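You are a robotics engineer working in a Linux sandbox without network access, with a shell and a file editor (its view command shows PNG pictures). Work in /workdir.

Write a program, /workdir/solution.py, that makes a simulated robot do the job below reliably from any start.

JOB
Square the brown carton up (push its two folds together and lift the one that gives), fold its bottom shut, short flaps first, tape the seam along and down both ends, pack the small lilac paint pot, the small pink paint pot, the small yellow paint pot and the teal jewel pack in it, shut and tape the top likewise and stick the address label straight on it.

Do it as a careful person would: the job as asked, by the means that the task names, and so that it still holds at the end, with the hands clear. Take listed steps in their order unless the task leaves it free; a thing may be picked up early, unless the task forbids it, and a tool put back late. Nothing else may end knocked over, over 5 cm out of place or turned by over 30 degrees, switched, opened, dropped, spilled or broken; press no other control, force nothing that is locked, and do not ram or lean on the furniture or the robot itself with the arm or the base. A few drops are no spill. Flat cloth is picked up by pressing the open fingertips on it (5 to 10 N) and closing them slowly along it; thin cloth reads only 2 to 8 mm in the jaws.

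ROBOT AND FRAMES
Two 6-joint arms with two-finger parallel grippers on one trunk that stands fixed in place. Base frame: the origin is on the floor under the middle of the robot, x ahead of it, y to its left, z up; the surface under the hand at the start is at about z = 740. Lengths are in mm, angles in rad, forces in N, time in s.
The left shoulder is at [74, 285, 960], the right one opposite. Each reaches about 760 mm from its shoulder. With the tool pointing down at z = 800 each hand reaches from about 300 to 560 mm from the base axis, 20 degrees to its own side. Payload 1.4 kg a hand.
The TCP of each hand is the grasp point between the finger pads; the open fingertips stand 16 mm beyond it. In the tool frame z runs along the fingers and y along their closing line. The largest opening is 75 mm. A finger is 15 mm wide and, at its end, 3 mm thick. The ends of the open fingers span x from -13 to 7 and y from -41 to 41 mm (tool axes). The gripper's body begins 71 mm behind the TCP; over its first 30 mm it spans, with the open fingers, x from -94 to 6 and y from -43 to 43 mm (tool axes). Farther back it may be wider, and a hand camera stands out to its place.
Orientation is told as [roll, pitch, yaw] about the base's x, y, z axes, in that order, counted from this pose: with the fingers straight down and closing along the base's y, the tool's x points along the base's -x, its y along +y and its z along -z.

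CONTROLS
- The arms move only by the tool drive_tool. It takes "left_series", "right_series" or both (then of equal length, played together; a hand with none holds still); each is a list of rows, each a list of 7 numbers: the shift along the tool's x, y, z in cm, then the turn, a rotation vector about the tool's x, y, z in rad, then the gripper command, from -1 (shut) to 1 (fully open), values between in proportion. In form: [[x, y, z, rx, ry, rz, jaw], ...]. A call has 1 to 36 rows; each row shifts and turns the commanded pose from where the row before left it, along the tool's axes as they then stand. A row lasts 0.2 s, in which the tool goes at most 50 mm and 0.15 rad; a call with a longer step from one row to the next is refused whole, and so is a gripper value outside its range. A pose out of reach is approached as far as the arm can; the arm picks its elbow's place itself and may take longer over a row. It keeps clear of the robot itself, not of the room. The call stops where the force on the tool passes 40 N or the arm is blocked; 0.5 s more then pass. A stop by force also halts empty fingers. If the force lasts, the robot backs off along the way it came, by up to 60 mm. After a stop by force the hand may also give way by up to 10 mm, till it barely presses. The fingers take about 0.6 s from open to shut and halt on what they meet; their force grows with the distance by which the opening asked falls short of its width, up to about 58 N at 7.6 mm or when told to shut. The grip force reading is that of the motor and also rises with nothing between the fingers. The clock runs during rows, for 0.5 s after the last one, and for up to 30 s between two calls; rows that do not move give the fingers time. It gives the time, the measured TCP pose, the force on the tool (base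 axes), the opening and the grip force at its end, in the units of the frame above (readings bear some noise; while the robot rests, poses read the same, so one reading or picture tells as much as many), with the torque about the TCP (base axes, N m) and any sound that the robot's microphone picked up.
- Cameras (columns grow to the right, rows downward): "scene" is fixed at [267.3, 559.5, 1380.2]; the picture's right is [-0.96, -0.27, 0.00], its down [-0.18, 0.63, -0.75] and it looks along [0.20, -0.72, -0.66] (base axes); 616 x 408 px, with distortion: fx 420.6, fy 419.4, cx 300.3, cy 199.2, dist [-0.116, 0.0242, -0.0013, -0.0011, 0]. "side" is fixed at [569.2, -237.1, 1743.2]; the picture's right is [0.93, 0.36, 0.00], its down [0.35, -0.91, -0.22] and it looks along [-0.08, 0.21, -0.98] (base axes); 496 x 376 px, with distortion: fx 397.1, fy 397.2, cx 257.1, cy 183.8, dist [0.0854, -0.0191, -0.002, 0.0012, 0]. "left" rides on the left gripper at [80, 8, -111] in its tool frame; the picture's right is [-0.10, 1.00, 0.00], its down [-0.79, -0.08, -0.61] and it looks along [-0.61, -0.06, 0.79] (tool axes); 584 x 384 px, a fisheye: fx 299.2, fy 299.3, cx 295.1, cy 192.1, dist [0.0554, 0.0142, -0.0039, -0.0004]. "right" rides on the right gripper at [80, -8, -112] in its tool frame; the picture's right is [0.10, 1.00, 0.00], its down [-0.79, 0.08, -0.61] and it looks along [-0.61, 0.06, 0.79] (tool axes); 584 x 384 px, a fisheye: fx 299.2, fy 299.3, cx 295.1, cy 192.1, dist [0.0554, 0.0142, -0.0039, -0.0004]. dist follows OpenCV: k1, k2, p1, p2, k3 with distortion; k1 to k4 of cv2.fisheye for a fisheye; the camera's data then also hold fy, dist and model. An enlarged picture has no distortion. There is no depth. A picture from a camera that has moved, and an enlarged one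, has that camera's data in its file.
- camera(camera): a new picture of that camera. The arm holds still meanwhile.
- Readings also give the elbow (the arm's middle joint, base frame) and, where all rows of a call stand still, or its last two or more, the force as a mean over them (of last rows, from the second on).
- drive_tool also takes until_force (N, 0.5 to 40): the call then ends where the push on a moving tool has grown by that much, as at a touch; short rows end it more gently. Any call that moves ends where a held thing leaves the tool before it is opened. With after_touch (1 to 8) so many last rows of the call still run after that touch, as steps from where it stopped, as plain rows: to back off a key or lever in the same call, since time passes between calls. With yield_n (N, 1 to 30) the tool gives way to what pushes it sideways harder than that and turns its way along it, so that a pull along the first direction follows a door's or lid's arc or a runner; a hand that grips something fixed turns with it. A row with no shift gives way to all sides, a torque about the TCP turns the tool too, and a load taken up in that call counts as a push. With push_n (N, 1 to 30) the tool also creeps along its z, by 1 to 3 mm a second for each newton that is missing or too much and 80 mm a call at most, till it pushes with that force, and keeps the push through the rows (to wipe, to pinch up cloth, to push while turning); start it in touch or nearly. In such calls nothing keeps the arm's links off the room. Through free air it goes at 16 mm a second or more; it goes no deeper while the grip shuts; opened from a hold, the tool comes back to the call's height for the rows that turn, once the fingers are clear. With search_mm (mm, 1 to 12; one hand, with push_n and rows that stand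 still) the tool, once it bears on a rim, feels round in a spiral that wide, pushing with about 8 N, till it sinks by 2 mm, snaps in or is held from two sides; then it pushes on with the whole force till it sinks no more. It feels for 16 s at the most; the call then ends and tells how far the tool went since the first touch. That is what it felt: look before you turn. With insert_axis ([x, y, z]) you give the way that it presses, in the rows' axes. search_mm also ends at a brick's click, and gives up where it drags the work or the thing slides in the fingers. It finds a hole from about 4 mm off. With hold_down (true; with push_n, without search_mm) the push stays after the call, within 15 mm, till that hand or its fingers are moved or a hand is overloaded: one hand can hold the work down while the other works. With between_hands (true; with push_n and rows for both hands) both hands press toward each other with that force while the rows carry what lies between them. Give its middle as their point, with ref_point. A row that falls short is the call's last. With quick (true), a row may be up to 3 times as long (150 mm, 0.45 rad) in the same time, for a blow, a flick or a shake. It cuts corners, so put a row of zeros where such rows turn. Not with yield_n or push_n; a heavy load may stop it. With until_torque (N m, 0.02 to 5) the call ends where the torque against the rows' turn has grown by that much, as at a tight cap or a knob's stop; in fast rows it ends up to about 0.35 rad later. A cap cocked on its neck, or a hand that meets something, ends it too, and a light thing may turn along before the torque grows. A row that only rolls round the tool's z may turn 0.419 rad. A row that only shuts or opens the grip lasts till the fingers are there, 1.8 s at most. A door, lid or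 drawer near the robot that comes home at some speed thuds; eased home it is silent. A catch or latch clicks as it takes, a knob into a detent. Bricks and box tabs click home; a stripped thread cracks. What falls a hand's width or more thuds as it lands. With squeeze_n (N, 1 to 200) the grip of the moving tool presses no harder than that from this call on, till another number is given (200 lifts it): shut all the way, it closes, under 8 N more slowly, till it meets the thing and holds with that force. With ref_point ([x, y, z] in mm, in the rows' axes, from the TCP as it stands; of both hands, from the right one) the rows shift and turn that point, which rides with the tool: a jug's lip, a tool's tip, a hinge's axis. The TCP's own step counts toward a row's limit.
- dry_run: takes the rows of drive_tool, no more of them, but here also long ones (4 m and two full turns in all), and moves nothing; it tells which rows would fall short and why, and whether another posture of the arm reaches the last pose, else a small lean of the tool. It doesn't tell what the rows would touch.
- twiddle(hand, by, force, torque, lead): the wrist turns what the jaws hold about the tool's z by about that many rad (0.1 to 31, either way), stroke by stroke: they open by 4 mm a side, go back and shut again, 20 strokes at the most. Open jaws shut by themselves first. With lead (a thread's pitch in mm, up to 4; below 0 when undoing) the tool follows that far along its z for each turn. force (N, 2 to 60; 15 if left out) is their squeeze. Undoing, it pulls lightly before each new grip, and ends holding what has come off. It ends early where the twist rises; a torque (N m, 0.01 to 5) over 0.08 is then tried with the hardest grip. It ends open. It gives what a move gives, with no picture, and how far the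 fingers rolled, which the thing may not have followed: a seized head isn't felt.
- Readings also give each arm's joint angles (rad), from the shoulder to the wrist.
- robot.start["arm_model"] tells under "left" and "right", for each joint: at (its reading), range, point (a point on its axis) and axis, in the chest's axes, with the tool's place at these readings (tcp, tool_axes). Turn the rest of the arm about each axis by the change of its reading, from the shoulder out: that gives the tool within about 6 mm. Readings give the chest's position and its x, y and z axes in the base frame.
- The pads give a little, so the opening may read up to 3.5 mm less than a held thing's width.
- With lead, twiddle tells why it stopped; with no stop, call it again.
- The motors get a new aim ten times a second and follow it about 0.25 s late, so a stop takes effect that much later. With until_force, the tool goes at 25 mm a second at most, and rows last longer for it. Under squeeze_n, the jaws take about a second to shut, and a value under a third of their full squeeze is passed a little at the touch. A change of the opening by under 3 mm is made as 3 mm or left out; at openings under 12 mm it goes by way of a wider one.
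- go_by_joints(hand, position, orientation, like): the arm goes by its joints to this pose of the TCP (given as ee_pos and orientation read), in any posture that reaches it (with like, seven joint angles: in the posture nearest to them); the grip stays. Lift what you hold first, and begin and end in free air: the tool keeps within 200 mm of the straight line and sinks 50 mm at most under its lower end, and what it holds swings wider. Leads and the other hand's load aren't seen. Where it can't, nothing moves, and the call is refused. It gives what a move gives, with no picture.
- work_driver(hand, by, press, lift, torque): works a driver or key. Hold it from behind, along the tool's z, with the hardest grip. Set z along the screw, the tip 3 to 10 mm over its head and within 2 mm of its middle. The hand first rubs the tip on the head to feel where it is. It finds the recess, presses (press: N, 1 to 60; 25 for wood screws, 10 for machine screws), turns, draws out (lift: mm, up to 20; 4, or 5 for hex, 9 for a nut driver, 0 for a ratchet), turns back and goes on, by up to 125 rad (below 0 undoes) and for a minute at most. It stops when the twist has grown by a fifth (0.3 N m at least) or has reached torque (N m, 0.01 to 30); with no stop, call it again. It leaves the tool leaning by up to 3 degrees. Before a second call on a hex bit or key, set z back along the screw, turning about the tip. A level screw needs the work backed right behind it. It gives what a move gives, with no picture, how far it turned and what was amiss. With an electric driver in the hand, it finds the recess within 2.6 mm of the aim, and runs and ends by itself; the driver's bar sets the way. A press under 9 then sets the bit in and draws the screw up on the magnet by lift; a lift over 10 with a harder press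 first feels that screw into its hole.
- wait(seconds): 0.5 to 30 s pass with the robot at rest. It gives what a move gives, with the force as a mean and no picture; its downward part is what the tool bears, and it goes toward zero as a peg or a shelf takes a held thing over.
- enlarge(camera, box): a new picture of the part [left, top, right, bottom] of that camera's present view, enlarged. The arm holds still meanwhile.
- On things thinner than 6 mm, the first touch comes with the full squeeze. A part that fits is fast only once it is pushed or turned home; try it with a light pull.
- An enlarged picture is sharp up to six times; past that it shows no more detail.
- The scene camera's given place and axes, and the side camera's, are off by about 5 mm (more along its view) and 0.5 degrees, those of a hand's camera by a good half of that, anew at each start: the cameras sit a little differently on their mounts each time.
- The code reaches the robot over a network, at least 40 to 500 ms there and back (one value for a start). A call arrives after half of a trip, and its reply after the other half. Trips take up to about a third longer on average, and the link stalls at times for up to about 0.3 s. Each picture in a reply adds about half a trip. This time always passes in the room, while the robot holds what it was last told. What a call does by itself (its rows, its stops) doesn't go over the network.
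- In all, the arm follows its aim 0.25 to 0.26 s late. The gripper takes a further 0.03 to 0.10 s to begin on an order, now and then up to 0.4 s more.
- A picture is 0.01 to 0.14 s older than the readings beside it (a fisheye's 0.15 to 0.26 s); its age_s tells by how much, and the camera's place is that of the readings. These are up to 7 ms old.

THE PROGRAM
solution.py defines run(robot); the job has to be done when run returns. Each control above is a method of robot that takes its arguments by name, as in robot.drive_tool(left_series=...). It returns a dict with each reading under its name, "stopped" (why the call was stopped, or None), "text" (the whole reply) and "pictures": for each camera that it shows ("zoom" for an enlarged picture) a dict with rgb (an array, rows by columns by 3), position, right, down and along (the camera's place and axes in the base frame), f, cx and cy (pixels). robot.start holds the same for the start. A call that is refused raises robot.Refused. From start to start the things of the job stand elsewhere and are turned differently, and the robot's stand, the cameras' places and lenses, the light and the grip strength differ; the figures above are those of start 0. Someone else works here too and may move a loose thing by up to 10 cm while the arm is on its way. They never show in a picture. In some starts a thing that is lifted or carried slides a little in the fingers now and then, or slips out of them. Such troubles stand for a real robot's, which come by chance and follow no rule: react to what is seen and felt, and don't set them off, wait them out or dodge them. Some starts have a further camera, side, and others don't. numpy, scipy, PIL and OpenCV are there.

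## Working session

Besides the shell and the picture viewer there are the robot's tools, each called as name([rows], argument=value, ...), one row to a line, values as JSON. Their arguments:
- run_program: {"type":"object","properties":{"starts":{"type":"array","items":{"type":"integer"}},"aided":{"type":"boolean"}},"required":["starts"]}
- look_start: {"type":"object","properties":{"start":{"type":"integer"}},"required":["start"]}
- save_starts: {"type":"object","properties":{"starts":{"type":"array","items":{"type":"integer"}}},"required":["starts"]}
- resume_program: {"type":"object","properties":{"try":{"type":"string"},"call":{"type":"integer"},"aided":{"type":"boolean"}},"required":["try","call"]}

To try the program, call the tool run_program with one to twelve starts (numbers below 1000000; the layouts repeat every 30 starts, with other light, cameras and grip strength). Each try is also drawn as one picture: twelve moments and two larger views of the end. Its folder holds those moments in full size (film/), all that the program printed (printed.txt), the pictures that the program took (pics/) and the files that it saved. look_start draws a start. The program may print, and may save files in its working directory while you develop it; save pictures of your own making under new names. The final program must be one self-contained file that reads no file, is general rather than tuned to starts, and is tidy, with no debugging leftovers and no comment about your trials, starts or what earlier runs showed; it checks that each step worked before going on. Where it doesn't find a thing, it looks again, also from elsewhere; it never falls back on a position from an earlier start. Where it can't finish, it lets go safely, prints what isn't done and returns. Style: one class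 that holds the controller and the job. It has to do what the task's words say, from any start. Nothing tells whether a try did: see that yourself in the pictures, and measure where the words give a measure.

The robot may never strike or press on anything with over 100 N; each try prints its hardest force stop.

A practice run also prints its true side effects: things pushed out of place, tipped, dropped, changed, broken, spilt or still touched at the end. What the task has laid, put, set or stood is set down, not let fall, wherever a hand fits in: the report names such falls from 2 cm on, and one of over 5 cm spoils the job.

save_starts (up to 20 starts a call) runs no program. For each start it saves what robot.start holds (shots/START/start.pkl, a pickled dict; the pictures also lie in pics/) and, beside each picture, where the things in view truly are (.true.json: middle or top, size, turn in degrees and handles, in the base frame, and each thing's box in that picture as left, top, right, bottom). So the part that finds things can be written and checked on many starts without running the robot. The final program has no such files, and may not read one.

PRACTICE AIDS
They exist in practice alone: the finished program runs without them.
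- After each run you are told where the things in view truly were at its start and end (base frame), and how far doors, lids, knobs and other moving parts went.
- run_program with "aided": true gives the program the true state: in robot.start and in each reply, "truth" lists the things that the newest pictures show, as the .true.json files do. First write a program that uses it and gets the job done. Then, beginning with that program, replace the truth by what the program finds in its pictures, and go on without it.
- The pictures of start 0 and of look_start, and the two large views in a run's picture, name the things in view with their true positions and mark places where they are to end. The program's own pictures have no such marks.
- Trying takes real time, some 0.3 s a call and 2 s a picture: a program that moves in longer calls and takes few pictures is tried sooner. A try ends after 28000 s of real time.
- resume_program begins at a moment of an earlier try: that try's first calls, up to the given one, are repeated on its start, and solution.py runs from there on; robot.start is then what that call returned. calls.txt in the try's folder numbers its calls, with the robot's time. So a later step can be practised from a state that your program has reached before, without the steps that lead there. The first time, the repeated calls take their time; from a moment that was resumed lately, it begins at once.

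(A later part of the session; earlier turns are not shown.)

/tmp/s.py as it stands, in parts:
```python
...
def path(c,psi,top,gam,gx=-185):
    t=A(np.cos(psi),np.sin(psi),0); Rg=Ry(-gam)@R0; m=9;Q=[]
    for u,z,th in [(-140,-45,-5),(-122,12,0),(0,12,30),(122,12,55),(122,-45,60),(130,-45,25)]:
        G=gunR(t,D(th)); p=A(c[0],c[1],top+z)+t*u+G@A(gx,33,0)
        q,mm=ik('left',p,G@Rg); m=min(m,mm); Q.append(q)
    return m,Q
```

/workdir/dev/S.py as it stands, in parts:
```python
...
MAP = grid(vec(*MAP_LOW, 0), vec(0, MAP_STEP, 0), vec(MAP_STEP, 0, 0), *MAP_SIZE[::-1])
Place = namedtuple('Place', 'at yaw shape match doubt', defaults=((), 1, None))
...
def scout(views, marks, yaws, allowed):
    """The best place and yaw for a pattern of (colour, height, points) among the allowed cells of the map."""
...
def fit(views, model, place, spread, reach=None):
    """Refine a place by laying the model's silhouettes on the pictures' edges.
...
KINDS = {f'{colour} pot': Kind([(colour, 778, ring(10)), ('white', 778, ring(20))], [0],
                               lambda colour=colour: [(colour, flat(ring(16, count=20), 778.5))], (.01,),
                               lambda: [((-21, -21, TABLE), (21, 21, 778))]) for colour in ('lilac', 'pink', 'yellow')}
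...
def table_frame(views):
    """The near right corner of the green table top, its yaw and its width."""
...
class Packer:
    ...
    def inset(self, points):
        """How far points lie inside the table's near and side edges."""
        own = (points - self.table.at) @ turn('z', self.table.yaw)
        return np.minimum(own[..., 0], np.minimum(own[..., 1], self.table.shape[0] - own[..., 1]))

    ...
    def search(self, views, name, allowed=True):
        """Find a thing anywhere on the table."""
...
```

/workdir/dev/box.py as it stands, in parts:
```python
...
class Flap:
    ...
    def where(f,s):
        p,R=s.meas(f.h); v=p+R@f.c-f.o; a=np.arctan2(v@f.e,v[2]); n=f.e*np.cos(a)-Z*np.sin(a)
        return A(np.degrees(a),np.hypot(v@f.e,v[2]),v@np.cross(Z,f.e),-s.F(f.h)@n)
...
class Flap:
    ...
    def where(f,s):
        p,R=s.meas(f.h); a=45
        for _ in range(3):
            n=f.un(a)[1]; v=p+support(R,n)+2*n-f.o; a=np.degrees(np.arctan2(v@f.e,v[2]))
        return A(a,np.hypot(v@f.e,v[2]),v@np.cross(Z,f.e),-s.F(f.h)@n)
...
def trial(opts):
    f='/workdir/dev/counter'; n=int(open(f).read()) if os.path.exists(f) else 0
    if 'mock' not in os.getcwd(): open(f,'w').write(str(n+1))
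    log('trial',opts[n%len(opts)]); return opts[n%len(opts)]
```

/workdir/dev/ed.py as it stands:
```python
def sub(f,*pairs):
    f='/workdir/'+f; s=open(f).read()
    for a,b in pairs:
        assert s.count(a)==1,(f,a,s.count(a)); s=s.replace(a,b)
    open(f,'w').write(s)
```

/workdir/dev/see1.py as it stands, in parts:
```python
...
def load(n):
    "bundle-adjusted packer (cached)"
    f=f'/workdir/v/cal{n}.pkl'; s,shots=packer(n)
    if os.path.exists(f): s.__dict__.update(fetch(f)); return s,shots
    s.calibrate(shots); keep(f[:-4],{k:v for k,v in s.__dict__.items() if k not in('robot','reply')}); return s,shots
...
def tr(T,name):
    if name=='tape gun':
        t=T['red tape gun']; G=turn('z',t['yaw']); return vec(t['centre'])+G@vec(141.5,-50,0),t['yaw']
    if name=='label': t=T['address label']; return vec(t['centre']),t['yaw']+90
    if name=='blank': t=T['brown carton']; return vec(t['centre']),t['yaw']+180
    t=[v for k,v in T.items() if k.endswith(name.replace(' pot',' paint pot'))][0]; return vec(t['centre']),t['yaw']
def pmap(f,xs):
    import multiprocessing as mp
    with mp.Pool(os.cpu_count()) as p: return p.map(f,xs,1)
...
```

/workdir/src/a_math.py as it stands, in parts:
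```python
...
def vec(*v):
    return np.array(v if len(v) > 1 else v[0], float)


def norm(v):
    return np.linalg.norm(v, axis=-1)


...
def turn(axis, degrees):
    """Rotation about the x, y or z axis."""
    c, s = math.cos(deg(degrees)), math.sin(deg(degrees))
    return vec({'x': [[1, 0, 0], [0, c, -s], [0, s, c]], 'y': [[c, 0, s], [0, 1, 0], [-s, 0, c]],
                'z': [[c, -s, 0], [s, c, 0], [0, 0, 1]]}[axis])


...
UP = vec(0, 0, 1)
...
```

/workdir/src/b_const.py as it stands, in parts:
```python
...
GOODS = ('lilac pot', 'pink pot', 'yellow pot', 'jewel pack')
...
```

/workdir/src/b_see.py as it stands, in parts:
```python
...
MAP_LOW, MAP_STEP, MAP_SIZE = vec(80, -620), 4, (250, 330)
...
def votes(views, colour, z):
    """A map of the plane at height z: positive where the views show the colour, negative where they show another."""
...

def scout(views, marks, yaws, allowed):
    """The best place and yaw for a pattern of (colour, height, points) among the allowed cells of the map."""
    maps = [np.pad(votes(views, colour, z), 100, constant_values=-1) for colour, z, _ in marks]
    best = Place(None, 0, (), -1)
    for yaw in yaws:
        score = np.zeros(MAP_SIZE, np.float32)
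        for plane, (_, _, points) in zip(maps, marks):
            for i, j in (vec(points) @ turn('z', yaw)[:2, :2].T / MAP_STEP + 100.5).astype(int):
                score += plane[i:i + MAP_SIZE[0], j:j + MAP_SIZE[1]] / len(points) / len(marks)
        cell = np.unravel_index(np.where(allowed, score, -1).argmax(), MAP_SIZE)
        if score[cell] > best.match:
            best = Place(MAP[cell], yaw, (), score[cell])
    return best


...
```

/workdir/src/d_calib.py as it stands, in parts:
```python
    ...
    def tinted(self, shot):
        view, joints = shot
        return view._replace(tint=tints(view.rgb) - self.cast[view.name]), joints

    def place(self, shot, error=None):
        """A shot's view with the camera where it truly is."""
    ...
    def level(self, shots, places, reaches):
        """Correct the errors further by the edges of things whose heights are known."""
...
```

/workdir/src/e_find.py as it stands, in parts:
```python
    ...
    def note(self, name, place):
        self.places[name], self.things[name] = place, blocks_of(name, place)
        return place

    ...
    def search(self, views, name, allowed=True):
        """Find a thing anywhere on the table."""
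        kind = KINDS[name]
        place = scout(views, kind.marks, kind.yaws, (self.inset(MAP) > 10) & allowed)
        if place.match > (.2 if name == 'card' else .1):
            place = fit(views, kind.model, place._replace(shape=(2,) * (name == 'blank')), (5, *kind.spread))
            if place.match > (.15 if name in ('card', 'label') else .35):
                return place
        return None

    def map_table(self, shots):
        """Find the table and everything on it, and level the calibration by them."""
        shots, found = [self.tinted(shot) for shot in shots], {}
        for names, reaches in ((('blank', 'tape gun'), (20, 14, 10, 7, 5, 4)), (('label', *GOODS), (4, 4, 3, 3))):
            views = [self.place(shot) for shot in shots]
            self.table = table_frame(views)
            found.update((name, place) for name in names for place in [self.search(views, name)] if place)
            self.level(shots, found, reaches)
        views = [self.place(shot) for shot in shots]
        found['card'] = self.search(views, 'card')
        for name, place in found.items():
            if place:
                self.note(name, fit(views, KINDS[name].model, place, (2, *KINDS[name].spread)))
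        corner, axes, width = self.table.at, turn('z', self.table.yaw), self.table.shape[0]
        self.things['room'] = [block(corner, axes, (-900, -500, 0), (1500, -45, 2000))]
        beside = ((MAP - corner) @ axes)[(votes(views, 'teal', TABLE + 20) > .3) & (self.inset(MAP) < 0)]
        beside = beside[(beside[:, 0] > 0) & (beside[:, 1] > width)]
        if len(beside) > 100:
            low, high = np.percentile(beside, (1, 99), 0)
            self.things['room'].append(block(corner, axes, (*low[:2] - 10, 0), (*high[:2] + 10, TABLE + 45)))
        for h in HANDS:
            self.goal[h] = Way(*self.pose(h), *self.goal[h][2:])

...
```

```bash
cd /workdir; cat src/f_plan.py src/g_goods.py src/h_erect.py
```

```text
    # ------------------------------------------------------------ planning
    # A recipe gives, for a hand and a style, some legs: lists of ways in the frame of the thing worked on.
    # A task holds a recipe and the styles to choose from for each hand that takes part.

    def styled(self, hand, place, recipe, styles, ignore, floor=-math.inf):
        """The legs of the first style that leaves a hand ample room, or else of the best, and that room."""
        best = None
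        for style in styles:
            legs = [carried(place, leg) for leg in recipe(hand, *style)]
            value = self.ease(hand, sum(legs, []), ignore, floor)
            if value > floor:
                best, floor = legs, value
            if floor >= AMPLE:
                break
        return best, floor

    def rehearse(self, name, place, tasks, ignore=(), floor=-math.inf):
        """The least room that some tasks leave with the thing at that place, and the spheres that the arms pass."""
        least, passed = math.inf, [np.zeros((0, 4))]
        for task in tasks:
            for h, (recipe, styles) in task.items():
                legs, value = self.styled(h, place, recipe, styles, (name, 'table', *HANDS, *ignore), floor)
                if legs is None:
                    return floor, None
                least = min(least, value)
                passed += [body(chain(h, self.solve(h, way)[0]), way.jaw, self.cargo[h]) for way in sum(legs, [])]
        return least, np.vstack(passed)

    def on_the_way(self, name, start, end, count=5):
        """The blocks of a thing at some places between two."""
        change = np.r_[(end.at - start.at)[:2], end.yaw - start.yaw, np.zeros(len(start.shape))]
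        return [blocks_of(name, nudged(start, change * share)) for share in np.linspace(0, 1, count)]

    def choose_station(self, name, wishes, tasks, feet):
        """The first wished-for place, or else the best, at which a thing stands firm and the tasks can be done."""
        now, best, floor = self.places[name], None, -math.inf
        fixtures = [CHEST] + [b for other, blocks in self.things.items() if other not in (name, *GOODS) for b in blocks]
        for place in wishes:
            footing = self.inset(place.at + feet @ turn('z', place.yaw).T).min()
            if footing <= floor:
                continue
            first, *rest = (room(shell(blocks), fixtures) for blocks in self.on_the_way(name, now, place))
            value = min(footing, rest[-1].min(), (np.min(rest, 0) - np.minimum(first, 5)).min() * 3 + AMPLE + 3)
            if value > floor:
                value = min(value, self.rehearse(name, place, tasks, GOODS, floor)[0])
            if value > floor:
                best, floor = place, value
            if floor >= AMPLE:
                break
        if floor < -12:
            raise Trouble(f'there is no room on the table to work on the {name}')
        return best

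    def wishes(self, name, point, yaw, yaws, reach=130):
        """Places for a thing round a point and a yaw, the nearest first."""
        steps = np.arange(-reach, reach + 1, 26)
        changes = sorted(itertools.product(steps, steps, yaws), key=lambda c: math.hypot(c[0], c[1], 3 * c[2]))
        return [self.places[name]._replace(at=vec(*point, 0) + vec(x, y, 0), yaw=yaw + swing)
                for x, y, swing in changes if math.hypot(x, y) <= reach]

    def approach(self, name, task, ignore=()):
        """Take the hands to the start of a task and look again from there; returns each hand's legs."""
        for _ in range(4):
            place, plan, styles = self.places[name], {}, {}
            for h, (recipe, choice) in task.items():
                plan[h], value = self.styled(h, place, recipe, choice, (name, 'table', *HANDS, *ignore))
                if value < -15:
                    raise Trouble(f'the {h} hand cannot get at the {name}')
            for h in HANDS:
                if h not in task and self.cargo[h] is None:
                    self.stand_by(h)
            self.travel(hold=4, **{h: legs[0][0] for h, legs in plan.items()})
            now = self.track(self.pictures_of(self.middle(name)), name)
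            if now is None:
                now = self.inspect(name, [h for h in HANDS if self.cargo[h] is None])
                if norm(now.at - place.at) < 8 and abs(now.yaw - place.yaw) < 4:
                    self.travel(**{h: legs[0][0] for h, legs in plan.items()})
            self.note(name, now)
            if norm(now.at - place.at) < 8 and abs(now.yaw - place.yaw) < 4:
                change = Place(now.at - turn('z', now.yaw - place.yaw) @ place.at, now.yaw - place.yaw)
                return {h: [carried(change, leg) for leg in legs] for h, legs in plan.items()}
        raise Trouble(f'the {name} does not stay put')

    def stand_by(self, hand):
        if self.stride(self.goal[hand], PARK[hand], 20, .2) > 1:
            self.travel(**{hand: PARK[hand]._replace(jaw=OPEN)})

    def follow(self, plan, leg, hands=HANDS, **options):
        """Play one leg of a plan."""
        return self.move(**{h: legs[leg] for h, legs in plan.items() if h in hands}, **options)

    # ------------------------------------------------------------ the goods

    @staticmethod
    def grasping(hand, name, azimuth, tilt, sideways=0):
        R = lean(azimuth, sideways, tilt)
        way = Way(UP * (757 if name == 'jewel pack' else 769), R, 64, STILL)
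        above = shifted(way, UP * 55 - R[:, 2] * 15)
        return [above], [shifted(way, UP * 30)], [way], [shifted(way, UP * 22, jaw=0)]

    def grasps(self, name, place):
        """The styles in which to take a thing, the most upright first."""
        ahead = bearing(place.at - BASE['right']) - place.yaw
        if name == 'jewel pack':
            square = ahead - wrap(ahead, 180)
            styles = itertools.product([square + d for d in (0, 15, -15, 30, -30)] + [square + 180], range(0, 61, 8), (0, 12, -12))
            cost = lambda azimuth, tilt, sideways: tilt + 1.5 * abs(wrap(azimuth, 180)) + 1.5 * abs(sideways)
        else:
            styles = itertools.product([ahead + d for d in range(-75, 76, 15)], range(0, 65, 6), [0])
            cost = lambda azimuth, tilt, sideways: tilt + .15 * abs(azimuth - ahead)
        return [(name, *style) for style in sorted(styles, key=lambda style: cost(*style))]

    def take(self, name, depth=0):
        """Pick up one of the goods; returns its place in the hand."""
        for _ in range(4):
            if name not in self.places:
                self.seek(name)
            self.stand_by('left')
            self.watch('right', self.middle(name), 230)
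            place = self.locate(name, ['right'])
            task = {'right': (self.grasping, self.grasps(name, place))}
            if depth < 2 and self.rehearse(name, place, [task])[0] < 3:
                self.make_room(self.rehearse(name, place, [task], GOODS)[1], [], depth + 1, spare=name)
            plan = self.approach(name, task)
            self.follow(plan, 1, step=15)
            self.settle('right')
            self.follow(plan, 2, step=8)
            self.settle('right', tries=1)
            self.grip('right', 0, squeeze_n=14)
            place, (p, R) = self.places[name], self.pose('right')
            if 36 < self.width('right') < 52:
                if name == 'jewel pack':
                    place = place._replace(yaw=place.yaw + wrap(bearing(R[:, 1]) - 90 - place.yaw, 180))
                middle = self.middle(name)
                hold = (middle - p) @ R * (1, 0, 1), R.T @ turn('z', place.yaw)
                outline = shell(blocks_of(name, place._replace(at=place.at * 0, yaw=0)))[:, :3] - UP * middle[2]
                self.cargo['right'] = np.c_[hold[0] + outline @ hold[1].T, np.zeros(len(outline))]
                self.things.pop(name)
                self.follow(plan, 3, step=8, hold=2)
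                if self.holds(name):
                    return hold
            else:
                self.grip('right', 64)
                self.follow(plan, 0, step=15)
        raise Trouble(f'the {name} does not come up')

    def holds(self, name):
        """Whether the right hand still has it; if not, it is taken to lie under the hand."""
        if self.width('right') > 30:
            return True
        self.cargo['right'] = None
        self.move(right=shifted(self.goal['right'], UP * 50, jaw=OPEN))
        self.note(name, self.places[name]._replace(at=self.goal['right'].p * (1, 1, 0)))
        return False

    def let_go(self, name, place):
        self.grip('right', 58)
        self.cargo['right'] = None
        self.note(name, place)

    def free_spots(self, name, passed, blocks, toward):
        """Places for one of the goods, out of the way of some spheres and blocks, the handiest first."""
        spots = MAP[::5, ::5].reshape(-1, 3)
        reach = norm((spots - BASE['right'])[:, :2])
        spots = spots[(self.inset(spots) > 42) & (reach > 200) & (reach < 620)]
        probes = np.c_[spots + UP * 760, np.full(len(spots), 42 if name == 'jewel pack' else 24)]
        others = [CHEST] + [b for other, parts in self.things.items() if other != name for b in parts]
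        gap = np.min([clearance(probes, b) for b in others + blocks], 0)
        low = passed[passed[:, 2] - passed[:, 3] < 800]
        if len(low):
            gap = np.minimum(gap, (spatial.distance.cdist(probes[:, :2], low[:, :2]) - low[:, 3]).min(1) - probes[:, 3])
        reach = norm((spots - BASE['right'])[:, :2])
        cost = (4 * np.maximum(55 - gap, 0) + 2 * np.maximum(reach - 440, 0) + 2 * np.maximum(290 - reach, 0)
                + 3 * np.maximum(270 - norm(spots - vec(*WORK, 0)), 0) + .2 * norm(spots - toward))
        return [spots[k] for k in np.argsort(cost) if gap[k] > 15][:60]

    def relocate(self, name, passed, blocks, depth=0):
        """Set one of the goods down elsewhere, within easy reach."""
        for _ in range(3):
            offset, axes = self.take(name, depth)
            old, R = self.places[name], self.pose('right')[1]
            height = blocks_of(name, old)[0].centre[2]

            def setting(hand, spot, swing):
                G = turn('z', bearing(spot - BASE[hand]) - bearing(old.at - BASE[hand]) + swing) @ R
                way = Way(spot + UP * height - G @ offset, G, 0, STILL)
                return [shifted(way, UP * 55)], [shifted(way, UP * 14)], [shifted(way, UP * 1.5)], [shifted(way, UP * 50, jaw=58)]

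            styles = itertools.product(self.free_spots(name, passed, blocks, old.at) + [old.at], (0, 30, -30, 60, -60))
            cargo, self.cargo['right'] = self.cargo['right'], None
            plan = {'right': self.styled('right', Place(STILL, 0), setting, styles, ('table', *HANDS))[0]}
            self.cargo['right'] = cargo
            if self.convey(name, plan['right'][0][0]):
                self.follow(plan, 1, step=12)
                self.settle('right', tries=1)
                self.follow(plan, 2, step=5)
                p, R = self.pose('right')
                self.let_go(name, Place((p + R @ offset) * (1, 1, 0), bearing(R @ axes[:, 0])))
                return self.follow(plan, 3, step=15)
        raise Trouble(f'the {name} keeps slipping')

    def convey(self, name, way):
        """Carry what the right hand holds to a pose; False if it is lost on the way."""
        self.move(right=shifted(self.goal['right'], UP * 35), step=12)
        for via in self.route('right', way):
            for _ in range(3):
                if not self.holds(name):
                    return False
                if not self.move(right=via, step=30, by_joints=True):
                    break
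        return self.holds(name)

    def make_room(self, passed, blocks, depth=0, spare=None):
        """Move those of the goods that stand in the way of some spheres and blocks."""
        for name in sorted(set(GOODS) & set(self.things), key=lambda n: norm(self.middle(n) - BASE['right'])):
            if name != spare and min(room(passed, self.things[name]).min(),
                                     room(shell(self.things[name]), blocks).min(initial=99)) < 10:
                self.relocate(name, passed, blocks, depth)

    def prepare(self, name, wishes, tasks, feet):
        """Choose where some tasks are to be done, and clear that place and the way there."""
        station = self.choose_station(name, wishes, tasks, feet)
        self.make_room(self.rehearse(name, station, tasks, GOODS)[1],
                       sum(self.on_the_way(name, self.places[name], station, 9), []))
        return station

    # ------------------------------------------------------------ from the flat blank to a standing carton

    def slide_blank(self, station):
        """Press the open fingertips on the blank and draw it to its place."""
        for _ in range(4):
            place = self.places['blank']
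            if norm(station.at - place.at) < 12 and abs(station.yaw - place.yaw) < 4:
                return

            def sliding(hand, x, azimuth, tilt):
                way = touch((x, 15, 749), aim(azimuth, tilt), -UP, jaw=OPEN)
                start = self.places['blank']
                shift, swing = (station.at - start.at) @ turn('z', start.yaw), station.yaw - start.yaw
                drawn = [carried(Place(shift * share, swing * share), [way._replace(force=-12 * UP)])[0]
                         for share in (0, .33, .67, 1)]
                return ([shifted(way, 70 * UP)], [shifted(way, 15 * UP)], drawn[:1], drawn,
                        [drawn[-1]._replace(force=STILL), shifted(drawn[-1], 60 * UP, force=STILL)])

            styles = [(x, azimuth, tilt) for tilt in (15, 30, 45) for x in (-50, 10, 60) for azimuth in (-90, -120, -60, -150, -30)]
            hand = max(HANDS, key=lambda h: self.styled(h, place, sliding, styles, ('blank', 'table', *HANDS))[1])
            plan = self.approach('blank', {hand: (sliding, styles)})
            self.follow(plan, 1)
            self.settle(hand, tries=1)
            self.follow(plan, 2, step=6, hold=1)
            self.follow(plan, 3, step=10, swing=.05, hold=1)
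            self.follow(plan, 4, step=15)
            self.note('blank', station)
            self.inspect('blank')

    @staticmethod
    def squaring(hand, azimuth, tilt):
        """The left fingertip stops one fold; the open right fingers straddle the other, push it and lift it."""
        along = vec(1, 0, 0)

        def push(opening):
            diagonal = unit(vec(LENGTH + WIDTH * math.cos(deg(opening)), 0, -WIDTH * math.sin(deg(opening))))
            return diagonal * np.interp(opening, (8, 15, 25, 35, 50, 108), (19, 16, 11, 7.5, 5.5, 5))

        def stop(opening, share=1):
            R = lean(azimuth, -np.interp(opening, (50, 108), (25, 50)), tilt)
            return touch((116, 0, TABLE + 1), R, -UP, -along * push(opening)[0] * share - 3 * UP * share)

        def cradle(opening, force):
            R = lean(azimuth, 20, tilt)
            fold = vec(-110, 0, TABLE + BOARD) + (WIDTH + BOARD) * heading(180 - opening)[[0, 2, 1]]
            fold += BOARD * heading(180 - opening + 90 * (opening > 90))[[1, 2, 0]] * (-1, 0, 0) + BOARD * UP
            outer = fold + vec(min(7.5, 20.5 / math.tan(deg(opening))), 0, -20.5)
            outer[2] = max(outer[2], TABLE + 1)
            return touch(outer + 30 * turn('z', azimuth) @ turn('x', 20)[:, 1], R, -UP, force, 60)

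        openings = (5, 9, 15, 25, 35, 50, 65, 80, 95, 108)
        if hand == 'left':
            way, last = stop(2, 0), stop(108, 0)
            return ([shifted(way, vec(16, 0, 70))], [shifted(way, vec(12, 0, 12))],
                    [shifted(way, 12 * along), way, stop(2)], [stop(a) for a in openings],
                    [last, shifted(last, vec(45, 0, 25)), shifted(last, vec(110, 0, 130))])
        way, square = cradle(2, STILL), cradle(90, STILL)
        return ([shifted(way, vec(-14, 0, 70))], [shifted(way, vec(-12, 0, 14))],
                [shifted(way, -12 * along), way, cradle(2, push(2))], [cradle(a, push(a) - 2 * UP * (a > 20)) for a in openings],
                [cradle(108, (1, 0, -12))] * 3, [cradle(a, (1.5, 0, -push)) for a, push in ((118, 11), (128, 9), (133, 8))],
                [cradle(a, (0, 0, -2)) for a in (122, 108, 95)] + [shifted(square, vec(x, 0, z)) for x, z in ((-10, 6), (-45, 12), (-75, 50))])

    def square_up(self, task):
        """Raise the blank into a tube, and fold it on beyond square until it stays so."""
        for _ in range(4):
            plan = self.approach('blank', task)
            self.follow(plan, 1, step=15)
            self.settle(*HANDS)
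            self.follow(plan, 2, step=5, hold=1)
            self.follow(plan, 3, step=6)
            self.follow(plan, 4, step=12)
            self.follow(plan, 5, ['right'], step=6)
            for _ in range(2):
                self.call('wait', seconds=30)
            self.follow(plan, 6, ['right'], step=8)
            self.note('blank', self.places['blank']._replace(shape=(85,)))
            if self.inspect('blank').shape[0] > 76:
                return
        raise Trouble('the carton does not square up')

    def tipping(self, hand, azimuth, tilt):
        """Pinched near its bottom flaps and lifted, the tube swings down onto its top flaps."""
        side, opening = SIDE[hand], max(self.places['blank'].shape[0], 80)
        R, inward = lean(azimuth, -42 * side, tilt), vec(-side, 0, 0)

        def pinch(z, gap=0, force=5):
            return touch((side * (113.5 + gap) - 25 / math.tan(deg(opening)), 37, z), R, inward, force * inward)

        return ([pinch(860, 55, 0)], [pinch(772, 22, 0), pinch(768, 12, 0)], [pinch(768)],
                [pinch(z) for z in (800, 840, 880, 900, 912, 898)], [pinch(898, 0, 0), pinch(902, 45, 0), pinch(960, 75, 0)])

    def tip_up(self, task):
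        plan = self.approach('blank', task)
        self.follow(plan, 1, step=15)
        self.settle(*HANDS)
        self.follow(plan, 2, step=4, hold=2)
        self.follow(plan, 3, step=9, hold=2)
        self.follow(plan, 4, step=12)
        lying = self.forget('blank')
        self.note('carton', Place(lying.at + turn('z', lying.yaw) @ vec(-2, -12, 0), lying.yaw,
                                  (RIM['bottom'], 180 - lying.shape[0], 0, 0, 0, 0)))
        self.inspect('carton')

    def erect(self):
        squaring = {'left': (self.squaring, [(-90 + d, tilt) for tilt in (5, 20, 30) for d in (0, -20, 20)]),
                    'right': (self.squaring, [(-90, tilt) for tilt in (15, 25, 35, 45, 5)])}
        tipping = {h: (self.tipping, [(-90 + d, tilt) for tilt in (20, 30, 40, 5) for d in (0, -15, 15)]) for h in HANDS}
        blank, yaw = self.places['blank'], 95 + self.table.yaw / 2
        wishes = self.wishes('blank', WORK + vec(0, 10 + 2 * self.table.yaw), yaw, range(-24, 25, 8))
        if norm(blank.at - wishes[0].at) < 60 and abs(blank.yaw - yaw) < 20:
            wishes.insert(0, blank)
        feet = np.c_[np.vstack([lattice((-95, 95), (-105, 105)), [(-170, 0)]]), np.zeros(5)]
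        self.slide_blank(self.prepare('blank', wishes, [squaring, tipping], feet))
        self.square_up(squaring)
        self.tip_up(tipping)
```

```bash
cd /workdir; cat dev/tail.py dev/see1.py dev/remap.py build.sh x/cal.py dev/ed.py dev/last.sh
```

```text
# ================================================================ DEV ONLY
import pickle, re, sys, os, time, traceback
np.set_printoptions(precision=1, suppress=True, linewidth=170)
LOG = open('log.txt', 'a')
def log(*a): print(*a, file=LOG, flush=True)
class Dev(Packer):
    n = 0; T = {}; verbose = False
    def call(s, control, **k):
        r = super().call(control, **k); s.n += 1
        s.T = dict(s.T, **{t['name']: t for t in r.get('truth', [])}); s.fresh = {t['name']: t for t in r.get('truth', [])}
        if 'left_ee_pos' in r:
            notes = [l for l in r['text'].split('\n') if l.strip() and not re.match(r'(t:|left_|right_|chest|left joints|right joints|pictures|hardest|stops so)', l)]
            if notes or r['stopped']: log(f'#{s.n} note:', repr(r['stopped']), *notes)
        return r
    def move(s, left=None, right=None, **k):
        st = super().move(left, right, **k)
        if s.verbose: s.report(*[h for h, w in zip(HANDS, (left, right)) if w is not None])
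        return st
    def look(s, name):
        v = super().look(name); os.makedirs('views', exist_ok=True); keep(f'views/{s.n:03d}_{name}', (v, s.fresh)); return v
    def report(s, *hands):
        for h in hands:
            p, R = s.pose(h); log(f'#{s.n}', h[0], 'at', p, 'err', p - s.goal[h].p, 'rot', np.degrees(rot_vector(R @ s.goal[h].R.T)), 'F', vec(s.reply.get(h + '_mean force', s.reply[h + '_ft_force'])), 'w', s.width(h))
    def save(s, name=''):
        d = {k: v for k, v in s.__dict__.items() if k not in ('robot', 'reply')}
        pickle.dump(pack(d), open(f'st_{s.n}.pkl', 'wb')); log('== saved', name, 'at call', s.n, 't', s.reply['t']); print('saved', name, s.n)
    def restore(s, run, n): s.__dict__.update(unpack(pickle.load(open(f'/workdir/runs/{run}/st_{n}.pkl', 'rb'))))
    def bl(s, *a):
        T = getattr(s, 'fresh', {}); o = ''
        for n, t in sorted(T.items(), key=lambda x: x[0].split()[::-1]):
            if 'now' in t and abs(t['now']) > 1.5 and not (n.endswith('wall') and abs(t['now'] - 90) < 3): o += ' ' + ''.join(w[0] for w in n.split()[2:]).rstrip('f') + '=%d' % t['now']
        t = T.get('brown carton inside'); c = T.get('brown carton')
        log(f'#{s.n}', *a, 'T:', o, t and (t['top'], t['yaw']), c and c.get('tilt'))
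def pack(x):
    if isinstance(x, tuple) and hasattr(x, '_fields'): return ('__nt__', type(x).__name__, [pack(v) for v in x])
    if isinstance(x, dict): return {k: pack(v) for k, v in x.items()}
    if isinstance(x, (list, tuple)): return type(x)(pack(v) for v in x)
    return x
def unpack(x):
    if isinstance(x, tuple) and len(x) == 3 and isinstance(x[0], str) and x[0] == '__nt__': return globals()[x[1]](*[unpack(v) for v in x[2]])
    if isinstance(x, dict): return {k: unpack(v) for k, v in x.items()}
    if isinstance(x, (list, tuple)): return type(x)(unpack(v) for v in x)
    return x
def keep(name, x): pickle.dump(pack(x), open(name + '.pkl', 'wb'))
def fetch(f): return unpack(pickle.load(open(f, 'rb')))
def resume(robot, run=None, n=0):
    s = Dev.__new__(Dev); s.robot = robot; s.reply = robot.start
    s.contact = dict.fromkeys(HANDS, 10 * UP); s.cargo = dict.fromkeys(HANDS); s.things = {}
    if run: s.restore(run, n); return s
    shots, s.mount, s.T, s.fixed = fetch('/workdir/runs/040_start24/shots.pkl'); s.error, s.clear = fetch('/workdir/v/err24.pkl')
    s.command, s.bias, s.load, s.n = {}, {}, dict.fromkeys(HANDS), n; s.goal = {h: Way(jaw=robot.start[h + '_width']) for h in HANDS}
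    for h in HANDS:
        s.call('go_by_joints', hand=h, position=s.reply[h + '_ee_pos'], orientation=s.reply[h + '_orientation'])
    for h in HANDS: s.adopt(h)
    return s
def zoom(s, name, P, w=80):
    v = s.__dict__.setdefault('fx', {}).get(name) if name in s.fixed else None
    if v is None: v = s.fx[name] = s.look(name)
    hh, ww = v.rgb.shape[:2]; u, t = project(v, P); u = np.clip(u, w, ww - w); t = np.clip(t, w * hh / ww, hh - w * hh / ww)
    return s.call('enlarge', camera=name, box=[int(u - w), int(t - w * hh / ww), int(u + w), int(t + w * hh / ww)])['pictures']['zoom']
def boxT(s):
    t = s.T.get('brown carton inside'); return vec(t['top']), t['yaw']
def marg(h, ways): return min(inverse(h, w[0], w[1])[1] for w in ways)
def peek(s, hand, P, d, az, tilt, roll=0):
    "hand pose whose camera has P a little above its picture centre, d away"
    R = aim(az, tilt, roll); o, A = s.mount[hand]
    return Way(vec(P) - R @ (A @ unit(vec(0, -.3, 1))) * d - R @ o, R, OPEN)
def ortho(v, o, G, x0, x1, y0, y1, z, k=.5):
    "plane z of frame (o,G); x to the right, y up; ticks every 10/50"
    im = lookup(v.rgb, project(v, grid(o + G @ vec(x0, y1, z), G[:, 0] * k, -G[:, 1] * k, (x1 - x0) / k, (y1 - y0) / k)), cv2.INTER_CUBIC).copy()
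    for x in range(-(-x0 // 10) * 10, x1, 10):
        for y in range(-(-y0 // 10) * 10, y1, 10):
            cv2.circle(im, (int((x - x0) / k), int((y1 - y) / k)), 1 if x % 50 == 0 and y % 50 == 0 else 0, (255, 255, 0), -1)
        if x % 50 == 0: cv2.putText(im, str(x), (int((x - x0) / k) - 8, 10), 0, .33, (255, 255, 255))
    for y in range(-(-y0 // 50) * 50, y1, 50): cv2.putText(im, str(y), (0, int((y1 - y) / k) + 3), 0, .33, (255, 255, 255))
    return im
def show(ims, cols=2, name='a'):
    h, w = max(i.shape[0] for i in ims), max(i.shape[1] for i in ims); W = np.zeros((h * -(-len(ims) // cols), w * cols, 3), np.uint8)
    for k, i in enumerate(ims): W[k // cols * h:k // cols * h + i.shape[0], k % cols * w:k % cols * w + i.shape[1]] = i if i.ndim == 3 else i[..., None]
    cv2.imwrite(f'/workdir/v/{name}.png', W[:, :, ::-1])
from S import *
import lay,glob
def raw(n): return fetch(sorted(glob.glob(f'/workdir/runs/*_start{n}/shots.pkl'))[-1])
def packer(n,cls=Dev):
    shots,mount,T,fixed=raw(n)
    class R: start=lay.start(n)
    s=cls(R); s.mount=mount; s.T=dict(lay.truth(n),**T); return s,shots
def load(n):
    "bundle-adjusted packer (cached)"
    f=f'/workdir/v/cal{n}.pkl'; s,shots=packer(n)
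    if os.path.exists(f): s.__dict__.update(fetch(f)); return s,shots
    s.calibrate(shots); keep(f[:-4],{k:v for k,v in s.__dict__.items() if k not in('robot','reply')}); return s,shots
def classes(v):
    C=dict(green=(0,140,0),brown=(200,120,40),lilac=(160,100,255),pink=(255,80,200),yellow=(255,255,0),teal=(0,220,220),red=(255,0,0),white=(255,255,255),dark=(60,60,120))
    return np.clip(sum(likeness(v.tint,k)[...,None]*vec(c) for k,c in C.items()),0,255).astype(np.uint8)
def tr(T,name):
    if name=='tape gun':
        t=T['red tape gun']; G=turn('z',t['yaw']); return vec(t['centre'])+G@vec(141.5,-50,0),t['yaw']
    if name=='label': t=T['address label']; return vec(t['centre']),t['yaw']+90
    if name=='blank': t=T['brown carton']; return vec(t['centre']),t['yaw']+180
    t=[v for k,v in T.items() if k.endswith(name.replace(' pot',' paint pot'))][0]; return vec(t['centre']),t['yaw']
def pmap(f,xs):
    import multiprocessing as mp
    with mp.Pool(os.cpu_count()) as p: return p.map(f,xs,1)
LAYS=[int(f.split('start')[1].split('/')[0]) for f in glob.glob('/workdir/runs/*/shots.pkl')]; LAYS=sorted({n for n in LAYS if n<30})
def mapped(n,cls=Dev):
    s,shots=packer(n,cls); s.__dict__.update(fetch(f'/workdir/v/map{n}.pkl')); return s,shots
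def overlay(v,model,place,reach=4,zoom=3,pad=12):
    "crop of a view with model outline (blue) and found edges (yellow)"
    parts=posed(model,place); px=np.vstack([project(v,outline(f)).reshape(-1,2) for _,f in parts]); lo=np.clip(px.min(0)-pad,0,vec(v.rgb.shape[1::-1])-20).astype(int); hi=np.clip(px.max(0)+pad,lo+20,v.rgb.shape[1::-1]).astype(int)
    zoom=min(zoom,420/(hi-lo).max()); im=cv2.resize(v.rgb[lo[1]:hi[1],lo[0]:hi[0]],None,fx=zoom,fy=zoom,interpolation=cv2.INTER_CUBIC); P=lambda p:tuple(((p-lo+.5)*zoom).astype(int))
    for c,f in parts:
        shown,nrm,off=edges(v,c,f,reach)
        for p,k,o in zip(project(v,outline(f))[shown],nrm,off):
            cv2.circle(im,P(p),1,(0,80,255),-1)
            if np.isfinite(o): cv2.circle(im,P(p+k*o),1,(255,255,0),-1)
    return im
def best(views,model,place,cnt):
    by=edge_terms(views,model,place,4)[3]; k=np.bincount(by,minlength=len(views))/vec([norm(v.at-place.at-760*UP) for v in views]); return [views[i] for i in np.argsort(-k)[:cnt]]
from see1 import *
def job(n):
    s,shots=load(n); s.places={}; s.things={}; t=time.process_time(); s.map_table(shots); o='%2d'%n; E=[]
    for k in ('blank','tape gun','label',*GOODS):
        if k not in s.places: o+=' %s MISSING'%k; continue
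        try: P,y=tr(s.T,k)
        except Exception: continue
        p=s.places[k]; E.append([*(p.at-P)[:2],0 if 'pot' in k else wrap(p.yaw-y,180),p.match])
    E=vec(E); o+=f' gauge {np.median(E[:,:2],0)} rel {norm(E[:,:2]-np.median(E[:,:2],0))} yaw {E[:,2][[0,1,2,-1]]} m{E[:,3].min():.2f}'
    for h in HANDS: s.goal[h]=PARK[h]._replace(jaw=OPEN,force=STILL)
    keep(f'/workdir/v/map{n}',{k:v for k,v in s.__dict__.items() if k not in('robot','reply')})
    c=s.places.get('card'); return o+(' C %.0f %.0f %.0f'%(*c.at[:2],c.yaw) if c else '')+' %d'%len(s.things['room'])
cv2.setNumThreads(1); print('\n'.join(pmap(job,[int(a) for a in sys.argv[1:]] or LAYS)))
#!/bin/bash
# build.sh [experiment.py] : solution.py = src/* (+ dev tail + experiment); dev/S.py = importable copy
cd /workdir
cat src/[a-y]_*.py dev/tail.py > dev/S.py
if [ -n "$1" ]; then cat dev/S.py "$1" > solution.py; else cat src/[a-z]_*.py > solution.py; fi
python3 -m py_compile solution.py
def run(robot):
    s=Dev(robot); s.begin(); shots=s.survey(); s.swing_to(**PARK)
    keep('shots',(shots,s.mount,s.T,s.fixed)); s.save('surveyed')
def sub(f,*pairs):
    f='/workdir/'+f; s=open(f).read()
    for a,b in pairs:
        assert s.count(a)==1,(f,a,s.count(a)); s=s.replace(a,b)
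    open(f,'w').write(s)
d=$(ls -d /workdir/runs/* | tail -1); echo $d; cut -c1-${2:-170} $d/log.txt | tail -${1:-40}
```

```bash
cd /workdir; ./build.sh x/cal.py; export OMP_NUM_THREADS=1 OPENBLAS_NUM_THREADS=1; cd v; cat > ../dev/t.py <<'E'
from see1 import *
def job(n):
    s,shots=load(n); shots=[s.tinted(x) for x in shots]; o=f'== {n}\n'
    views=[s.place(x) for x in shots]; s.table=table_frame(views); found={}
    def rep(tag):
        nonlocal o
        views=[s.place(x) for x in shots]; o+=tag+': '
        for k in ('blank','tape gun','label',*GOODS,'card'):
            kind=KINDS[k]; p=scout(views,kind.marks,kind.yaws,s.inset(MAP)>10); sc=p.match
            p=fit(views,kind.model,p._replace(shape=(2,)*(k=='blank')),(5,*kind.spread))
            try: P,y=tr(s.T,k); e=(p.at-P)[:2]
            except Exception: e=vec(0,0)
            o+=f'{k[:4]} {sc:.2f}/{p.match:.2f} ({e[0]:.0f},{e[1]:.0f}) '
        o+='\n'
    rep('raw')
    for k in ('blank','tape gun'): found[k]=s.search(views,k)
    s.level(shots,found,(20,14,10,7,5,4)); rep('lv1')
    return o
cv2.setNumThreads(1); print(''.join(pmap(job,[4,6,10,11])))
E
time python3 ../dev/t.py
```

```text
== 4
raw: blan 0.86/0.84 (-7,2) tape 0.83/0.73 (-3,-3) labe 0.48/0.05 (-73,603) lila 0.21/0.59 (-20,-3) pink 0.44/0.77 (-10,-3) yell 0.11/0.00 (-487,592) jewe 0.00/0.00 (-600,467) card 0.80/0.22 (0,0) 
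lv1: blan 0.84/0.87 (-12,5) tape 0.84/0.87 (-8,2) labe 0.48/0.04 (-73,601) lila 0.10/0.00 (-640,454) pink 0.27/0.56 (-19,-1) yell 0.10/0.00 (-491,592) jewe 0.00/0.00 (-608,463) card 0.75/0.19 (0,0) 
== 6
raw: blan 0.85/0.89 (-8,1) tape 0.76/0.74 (-4,-5) labe 0.56/0.04 (-307,601) lila 0.39/0.68 (-13,-2) pink 0.18/0.50 (75,581) yell 0.13/0.00 (-533,527) jewe 0.35/0.65 (-10,-1) card 0.83/0.25 (0,0) 
lv1: blan 0.84/0.90 (-9,4) tape 0.77/0.87 (-8,2) labe 0.55/0.03 (-311,599) lila 0.45/0.70 (-13,0) pink 0.23/0.64 (-16,1) yell 0.14/0.62 (-13,1) jewe 0.33/0.65 (-9,1) card 0.84/0.31 (0,0) 
== 10
raw: blan 0.83/0.77 (-1,-3) tape 0.73/0.52 (-4,2) labe 0.63/0.29 (-7,-1) lila 0.46/0.81 (-2,-6) pink 0.49/0.87 (-3,2) yell 0.50/0.73 (-3,-0) jewe 0.28/0.61 (-4,0) card 0.83/0.24 (0,0) 
lv1: blan 0.86/0.88 (-1,8) tape 0.88/0.89 (-1,6) labe 0.56/0.27 (-10,8) lila 0.17/0.70 (-6,0) pink 0.30/0.56 (-9,14) yell 0.37/0.68 (-5,9) jewe 0.03/0.40 (-6,11) card 0.83/0.21 (0,0) 
== 11
raw: blan 0.87/0.88 (-5,-2) tape 0.75/0.66 (-5,-1) labe 0.71/0.37 (-8,2) lila 0.80/0.98 (-5,-1) pink 0.47/0.82 (-8,3) yell 0.11/0.76 (-5,1) jewe 0.40/0.64 (-8,2) card 0.86/0.31 (0,0) 
lv1: blan 0.83/0.91 (-3,-0) tape 0.82/0.87 (-2,-2) labe 0.77/0.45 (-5,-1) lila 0.80/0.97 (-5,1) pink 0.52/0.79 (-6,1) yell 0.12/0.00 (120,167) jewe 0.55/0.68 (-6,-2) card 0.86/0.37 (0,0) 

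real	0m33.802s
user	1m3.357s
sys	0m2.515s
```

```bash
cd /workdir; export OMP_NUM_THREADS=1 OPENBLAS_NUM_THREADS=1; cd v; cat > ../dev/t.py <<'E'
from see1 import *
def job(n):
    s,shots=load(n); shots=[s.tinted(x) for x in shots]; o=f'== {n}\n'
    views=[s.place(x) for x in shots]; s.table=table_frame(views); found={}
    e0=dict(s.error)
    def rep(tag):
        nonlocal o
        views=[s.place(x) for x in shots]; o+=tag+': '
        for k in ('blank','tape gun','label',*GOODS):
            kind=KINDS[k]
            try: P,y=tr(s.T,k)
            except Exception: continue
            # free height fit
            model=lambda *sh,kind=kind:[(c,f+UP*sh[-1]) for c,f in kind.model(*sh[:-1])]
            p=Place(P*(1,1,0),y,(2,)*(k=='blank')+(0,))
            p=fit(views,model,p,(9,*kind.spread,10)); e=(p.at-P)[:2]
            o+=f'{k[:4]} {p.match:.2f} ({e[0]:.0f},{e[1]:.0f},{p.shape[-1]:.0f}) '
        o+='\n'
    rep('raw  ')
    for names in (('blank',),('tape gun',),('blank','tape gun')):
        s.error=dict(e0); found={k:s.search(views,k) for k in names}
        s.level(shots,found,(20,14,10,7,5,4)); rep(''.join(k[0] for k in names).ljust(5))
    return o
cv2.setNumThreads(1); print(''.join(pmap(job,[4,6,10,11])))
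E
time python3 ../dev/t.py
```

```text
== 4
raw  : blan 0.84 (-7,1,4) tape 0.83 (-4,-0,-2) labe 0.76 (-3,1,-11) lila 0.89 (-5,1,-10) pink 0.89 (-6,0,-7) yell 0.87 (-4,-1,-10) jewe 0.61 (-3,3,-12) 
b    : blan 0.87 (-9,2,0) tape 0.82 (-5,-0,-5) labe 0.76 (-4,2,-17) lila 0.88 (-5,2,-17) pink 0.93 (-8,1,-11) yell 0.87 (-6,-1,-15) jewe 0.63 (-4,3,-17) 
t    : blan 0.89 (-6,1,-1) tape 0.90 (-4,-0,0) labe 0.76 (-3,0,-6) lila 0.89 (-5,0,-4) pink 0.92 (-5,-1,-3) yell 0.87 (-4,-1,-5) jewe 0.65 (-3,2,-7) 
bt   : blan 0.85 (-12,5,2) tape 0.88 (-8,2,-1) labe 0.77 (-7,4,-17) lila 0.89 (-8,4,-17) pink 0.91 (-10,2,-11) yell 0.87 (-8,1,-15) jewe 0.64 (-7,5,-17) 
== 6
raw  : blan 0.87 (-8,1,6) tape 0.80 (-5,-1,-3) labe 0.76 (-5,1,-9) lila 0.86 (-5,1,-7) pink 0.80 (-6,2,-8) yell 0.74 (-5,-0,-8) jewe 0.76 (-8,1,-5) 
b    : blan 0.90 (-11,2,0) tape 0.79 (-6,-0,-7) labe 0.76 (-7,1,-17) lila 0.86 (-8,-0,-14) pink 0.81 (-8,2,-15) yell 0.72 (-7,-1,-16) jewe 0.76 (-9,0,-12) 
t    : blan 0.87 (-7,3,-1) tape 0.87 (-7,1,-0) labe 0.76 (-5,3,-5) lila 0.82 (-5,2,-3) pink 0.81 (-5,3,-4) yell 0.76 (-5,1,-4) jewe 0.76 (-7,2,-2) 
bt   : blan 0.90 (-9,4,-1) tape 0.87 (-8,2,0) labe 0.76 (-6,3,-8) lila 0.82 (-6,2,-6) pink 0.81 (-7,4,-7) yell 0.78 (-5,1,-8) jewe 0.76 (-7,3,-5) 
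== 10
raw  : blan 0.86 (-1,-1,-8) tape 0.86 (1,0,-8) labe 0.51 (-0,-1,-8) lila 0.92 (1,-2,-6) pink 0.89 (-2,1,-2) yell 0.93 (0,0,-7) jewe 0.68 (-1,-1,-5) 
b    : blan 0.83 (-2,4,0) tape 0.85 (-1,5,-4) labe 0.52 (0,4,-14) lila 0.88 (-3,6,-8) pink 0.85 (-3,6,-10) yell 0.88 (-4,6,-7) jewe 0.71 (-1,5,-14) 
t    : blan 0.90 (0,0,1) tape 0.89 (1,1,-0) labe 0.53 (1,0,-0) lila 0.94 (2,1,-0) pink 0.87 (-1,3,3) yell 0.93 (1,2,-0) jewe 0.72 (-1,2,0) 
bt   : blan 0.89 (-1,7,2) tape 0.89 (-1,7,-0) labe 0.54 (1,6,-13) lila 0.92 (-1,7,-9) pink 0.85 (-3,10,-9) yell 0.91 (-1,8,-10) jewe 0.75 (-0,8,-14) 
== 11
raw  : blan 0.88 (-5,-2,-5) tape 0.86 (-3,-3,-5) labe 0.45 (-6,-3,-6) lila 0.97 (-6,-0,-3) pink 0.90 (-7,-2,-5) yell 0.87 (-5,-1,-3) jewe 0.71 (-7,-1,-7) 
b    : blan 0.90 (-5,0,-0) tape 0.86 (-3,-2,1) labe 0.46 (-5,-1,-3) lila 0.97 (-6,1,1) pink 0.90 (-6,-1,-3) yell 0.81 (-5,-1,-1) jewe 0.71 (-6,-0,-4) 
t    : blan 0.89 (-3,-1,-1) tape 0.86 (-1,-3,-0) labe 0.45 (-4,-3,0) lila 0.97 (-4,0,1) pink 0.90 (-5,-0,-0) yell 0.87 (-5,-1,3) jewe 0.72 (-4,-1,-2) 
bt   : blan 0.90 (-3,0,-1) tape 0.87 (-2,-2,-0) labe 0.45 (-4,-2,-1) lila 0.97 (-5,1,1) pink 0.87 (-6,0,-1) yell 0.81 (-4,-0,1) jewe 0.69 (-5,-0,-4) 

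real	0m19.536s
user	0m37.384s
sys	0m0.551s
```

```bash
cd /workdir; export OMP_NUM_THREADS=1 OPENBLAS_NUM_THREADS=1; cat > /tmp/e.py <<'E'
import sys; sys.path.insert(0,'/workdir/dev')
from ed import sub
sub('src/b_see.py',('''def scout(views, marks, yaws, allowed):
    """The best place and yaw for a pattern of (colour, height, points) among the allowed cells of the map."""
    maps = [np.pad(votes(views, colour, z), 100, constant_values=-1) for colour, z, _ in marks]
    best = Place(None, 0, (), -1)
    for yaw in yaws:
        score = np.zeros(MAP_SIZE, np.float32)
        for plane, (_, _, points) in zip(maps, marks):
            for i, j in (vec(points) @ turn('z', yaw)[:2, :2].T / MAP_STEP + 100.5).astype(int):
                score += plane[i:i + MAP_SIZE[0], j:j + MAP_SIZE[1]] / len(points) / len(marks)
        cell = np.unravel_index(np.where(allowed, score, -1).argmax(), MAP_SIZE)
        if score[cell] > best.match:
            best = Place(MAP[cell], yaw, (), score[cell])
    return best
''','''def scout(views, marks, yaws, allowed):
    """The likeliest places for a pattern of (colour, height, points) among the allowed cells of the map."""
    maps = [np.pad(votes(views, colour, z), 100, constant_values=-1) for colour, z, _ in marks]
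    scores = np.zeros((len(yaws), *MAP_SIZE), np.float32)
    for yaw, score in zip(yaws, scores):
        for plane, (_, _, points) in zip(maps, marks):
            for i, j in (vec(points) @ turn('z', yaw)[:2, :2].T / MAP_STEP + 100.5).astype(int):
                score += plane[i:i + MAP_SIZE[0], j:j + MAP_SIZE[1]] / len(points) / len(marks)
    best = np.where(allowed, scores.max(0), -1)
    for _ in range(3):
        cell = np.unravel_index(best.argmax(), MAP_SIZE)
        yield Place(MAP[cell], yaws[scores[:, cell[0], cell[1]].argmax()], (), best[cell])
        best[norm(MAP - MAP[cell]) < 70] = -1
'''))
sub('src/e_find.py',('''        place = scout(views, kind.marks, kind.yaws, (self.inset(MAP) > 10) & allowed)
        if place.match > (.2 if name == 'card' else .1):
            place = fit(views, kind.model, place._replace(shape=(2,) * (name == 'blank')), (5, *kind.spread))
            if place.match > (.15 if name in ('card', 'label') else .35):
                return place
        return None
''','''        for guess in scout(views, kind.marks, kind.yaws, (self.inset(MAP) > 10) & allowed):
            if guess.match > .05:
                place = fit(views, kind.model, guess._replace(shape=(2,) * (name == 'blank')), (5, *kind.spread))
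                if place.match > {'card': .15, 'label': .2}.get(name, .45) and place.doubt[:2].max() < 3:
                    return place
        return None
'''),('''        for names, reaches in ((('blank', 'tape gun'), (20, 14, 10, 7, 5, 4)), (('label', *GOODS), (4, 4, 3, 3))):
            views = [self.place(shot) for shot in shots]
            self.table = table_frame(views)
            found.update((name, place) for name in names for place in [self.search(views, name)] if place)
            self.level(shots, found, reaches)
        views = [self.place(shot) for shot in shots]
        found['card'] = self.search(views, 'card')
        for name, place in found.items():
            if place:
                self.note(name, fit(views, KINDS[name].model, place, (2, *KINDS[name].spread)))
''','''        small = ('tape gun', 'label', *GOODS)
        for names, reaches in ((small[:1], (20, 14, 10, 7, 5, 4)), (small, (8, 6, 4, 3, 3)), ((*small, 'blank', 'card'), ())):
            views = [self.place(shot) for shot in shots]
            self.table = table_frame(views)
            found.update((name, place) for name in names if name not in found
                         for place in [self.search(views, name)] if place)
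            self.level(shots, found, reaches)
        for name, place in found.items():
            self.note(name, fit(views, KINDS[name].model, place, (2, *KINDS[name].spread)))
'''))
E
python3 /tmp/e.py; ./build.sh x/cal.py; cd v; time python3 ../dev/remap.py
```

```text
 0 gauge [-1.1  2.8] rel [2.8 4.7 1.3 0.8 1.8 1.2 0. ] yaw [ 0.8  0.8 -0.1 -0.1] m0.51 C 763 -109 4 2
 1 gauge [-3.2  2.8] rel [1.6 3.5 0.7 0.1 0.1 0.5 0.7] yaw [ 0.8  0.6 -0.5 -0.9] m0.49 C 704 -37 12 2
 2 gauge [-2.8 -3.6] rel [0.2 2.  0.3 3.7 0.2 0.  1. ] yaw [ 0.2 -0.3 -1.3  0.3] m0.54 C 619 -168 14 2
 3 gauge [1.3 2.4] rel [2.7 4.6 1.6 1.7 1.5 0.3 0.7] yaw [ 1.   0.6 -0.6  0.6] m0.44 C 773 -50 15 2
 4 gauge [-2.2 -0.8] rel [1.5 0.3 0.3 0.1 0.3 1.8 0.7] yaw [-0.1 -0.3 -0.1  1.6] m0.68 C 779 259 60 2
 5 gauge [2.9 2.7] rel [2.4 5.9 1.1 1.3 0.3 0.1 0.7] yaw [0.4 1.1 0.2 0.7] m0.48 C 677 73 3 2
 6 gauge [-4.7  1.3] rel [1.5 1.2 0.6 0.8 1.3 1.8 0. ] yaw [0.4 0.1 0.4 1.2] m0.75 C 700 310 51 2
 7 gauge [-6.9  3.8] rel [2.3 2.5 0.6 0.4 0.2 2.4 2.8] yaw [ 0.8  0.4  0.5 -0.1] m0.47 C 733 42 2 2
 8 gauge [ 2.8 -3.8] rel [0.3 3.9 1.2 0.4 1.2 1.  0.2] yaw [ 0.6  0.4 -0.3 -1. ] m0.48 C 724 36 -13 2
 9 gauge [-4.9 -4.4] rel [1.1 1.9 1.4 2.5 0.8 0.8 1. ] yaw [-0.2 -0.1 -1.1  0.5] m0.50 C 684 -156 1 2
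10 gauge [-0.4  0.5] rel [1.  1.1 0.8 1.  1.2 0.8 0.5] yaw [ 0.2 -0.  -0.1  0.1] m0.53 C 814 -58 -13 2
11 gauge [-2.9 -2.5] rel [1.7 2.8 0.6 2.7 2.2 1.6 0.7] yaw [ 0.1 -0.5 -1.1 -0.5] m0.45 C 681 38 -14 2
12 gauge [-5.2 -2.6] rel [2.3 1.6 0.1 0.1 0.3 0.3 0.2] yaw [ 0.2 -0.3  0.1  1.3] m0.62 C 749 250 56 2
13 gauge [ 0.5 -3.7] rel [2.8 3.9 1.7 0.4 0.6 0.4 2.3] yaw [0.3 0.1 0.  0.4] m0.47 C 737 90 -16 2
15 gauge [ 2.9 -5.5] rel [1.8 0.5 0.6 0.5 0.5 0.6] yaw [ 1.  -0.2  0.   1.2] m0.55 1
24 gauge [-1.2  2. ] rel [2.8 4.7 1.4 1.  0.7 0.5 0.6] yaw [ 1.   0.6 -0.1 -0.2] m0.46 C 693 29 -17 2
real	1m19.043s
user	2m34.044s
sys	0m0.315s
```

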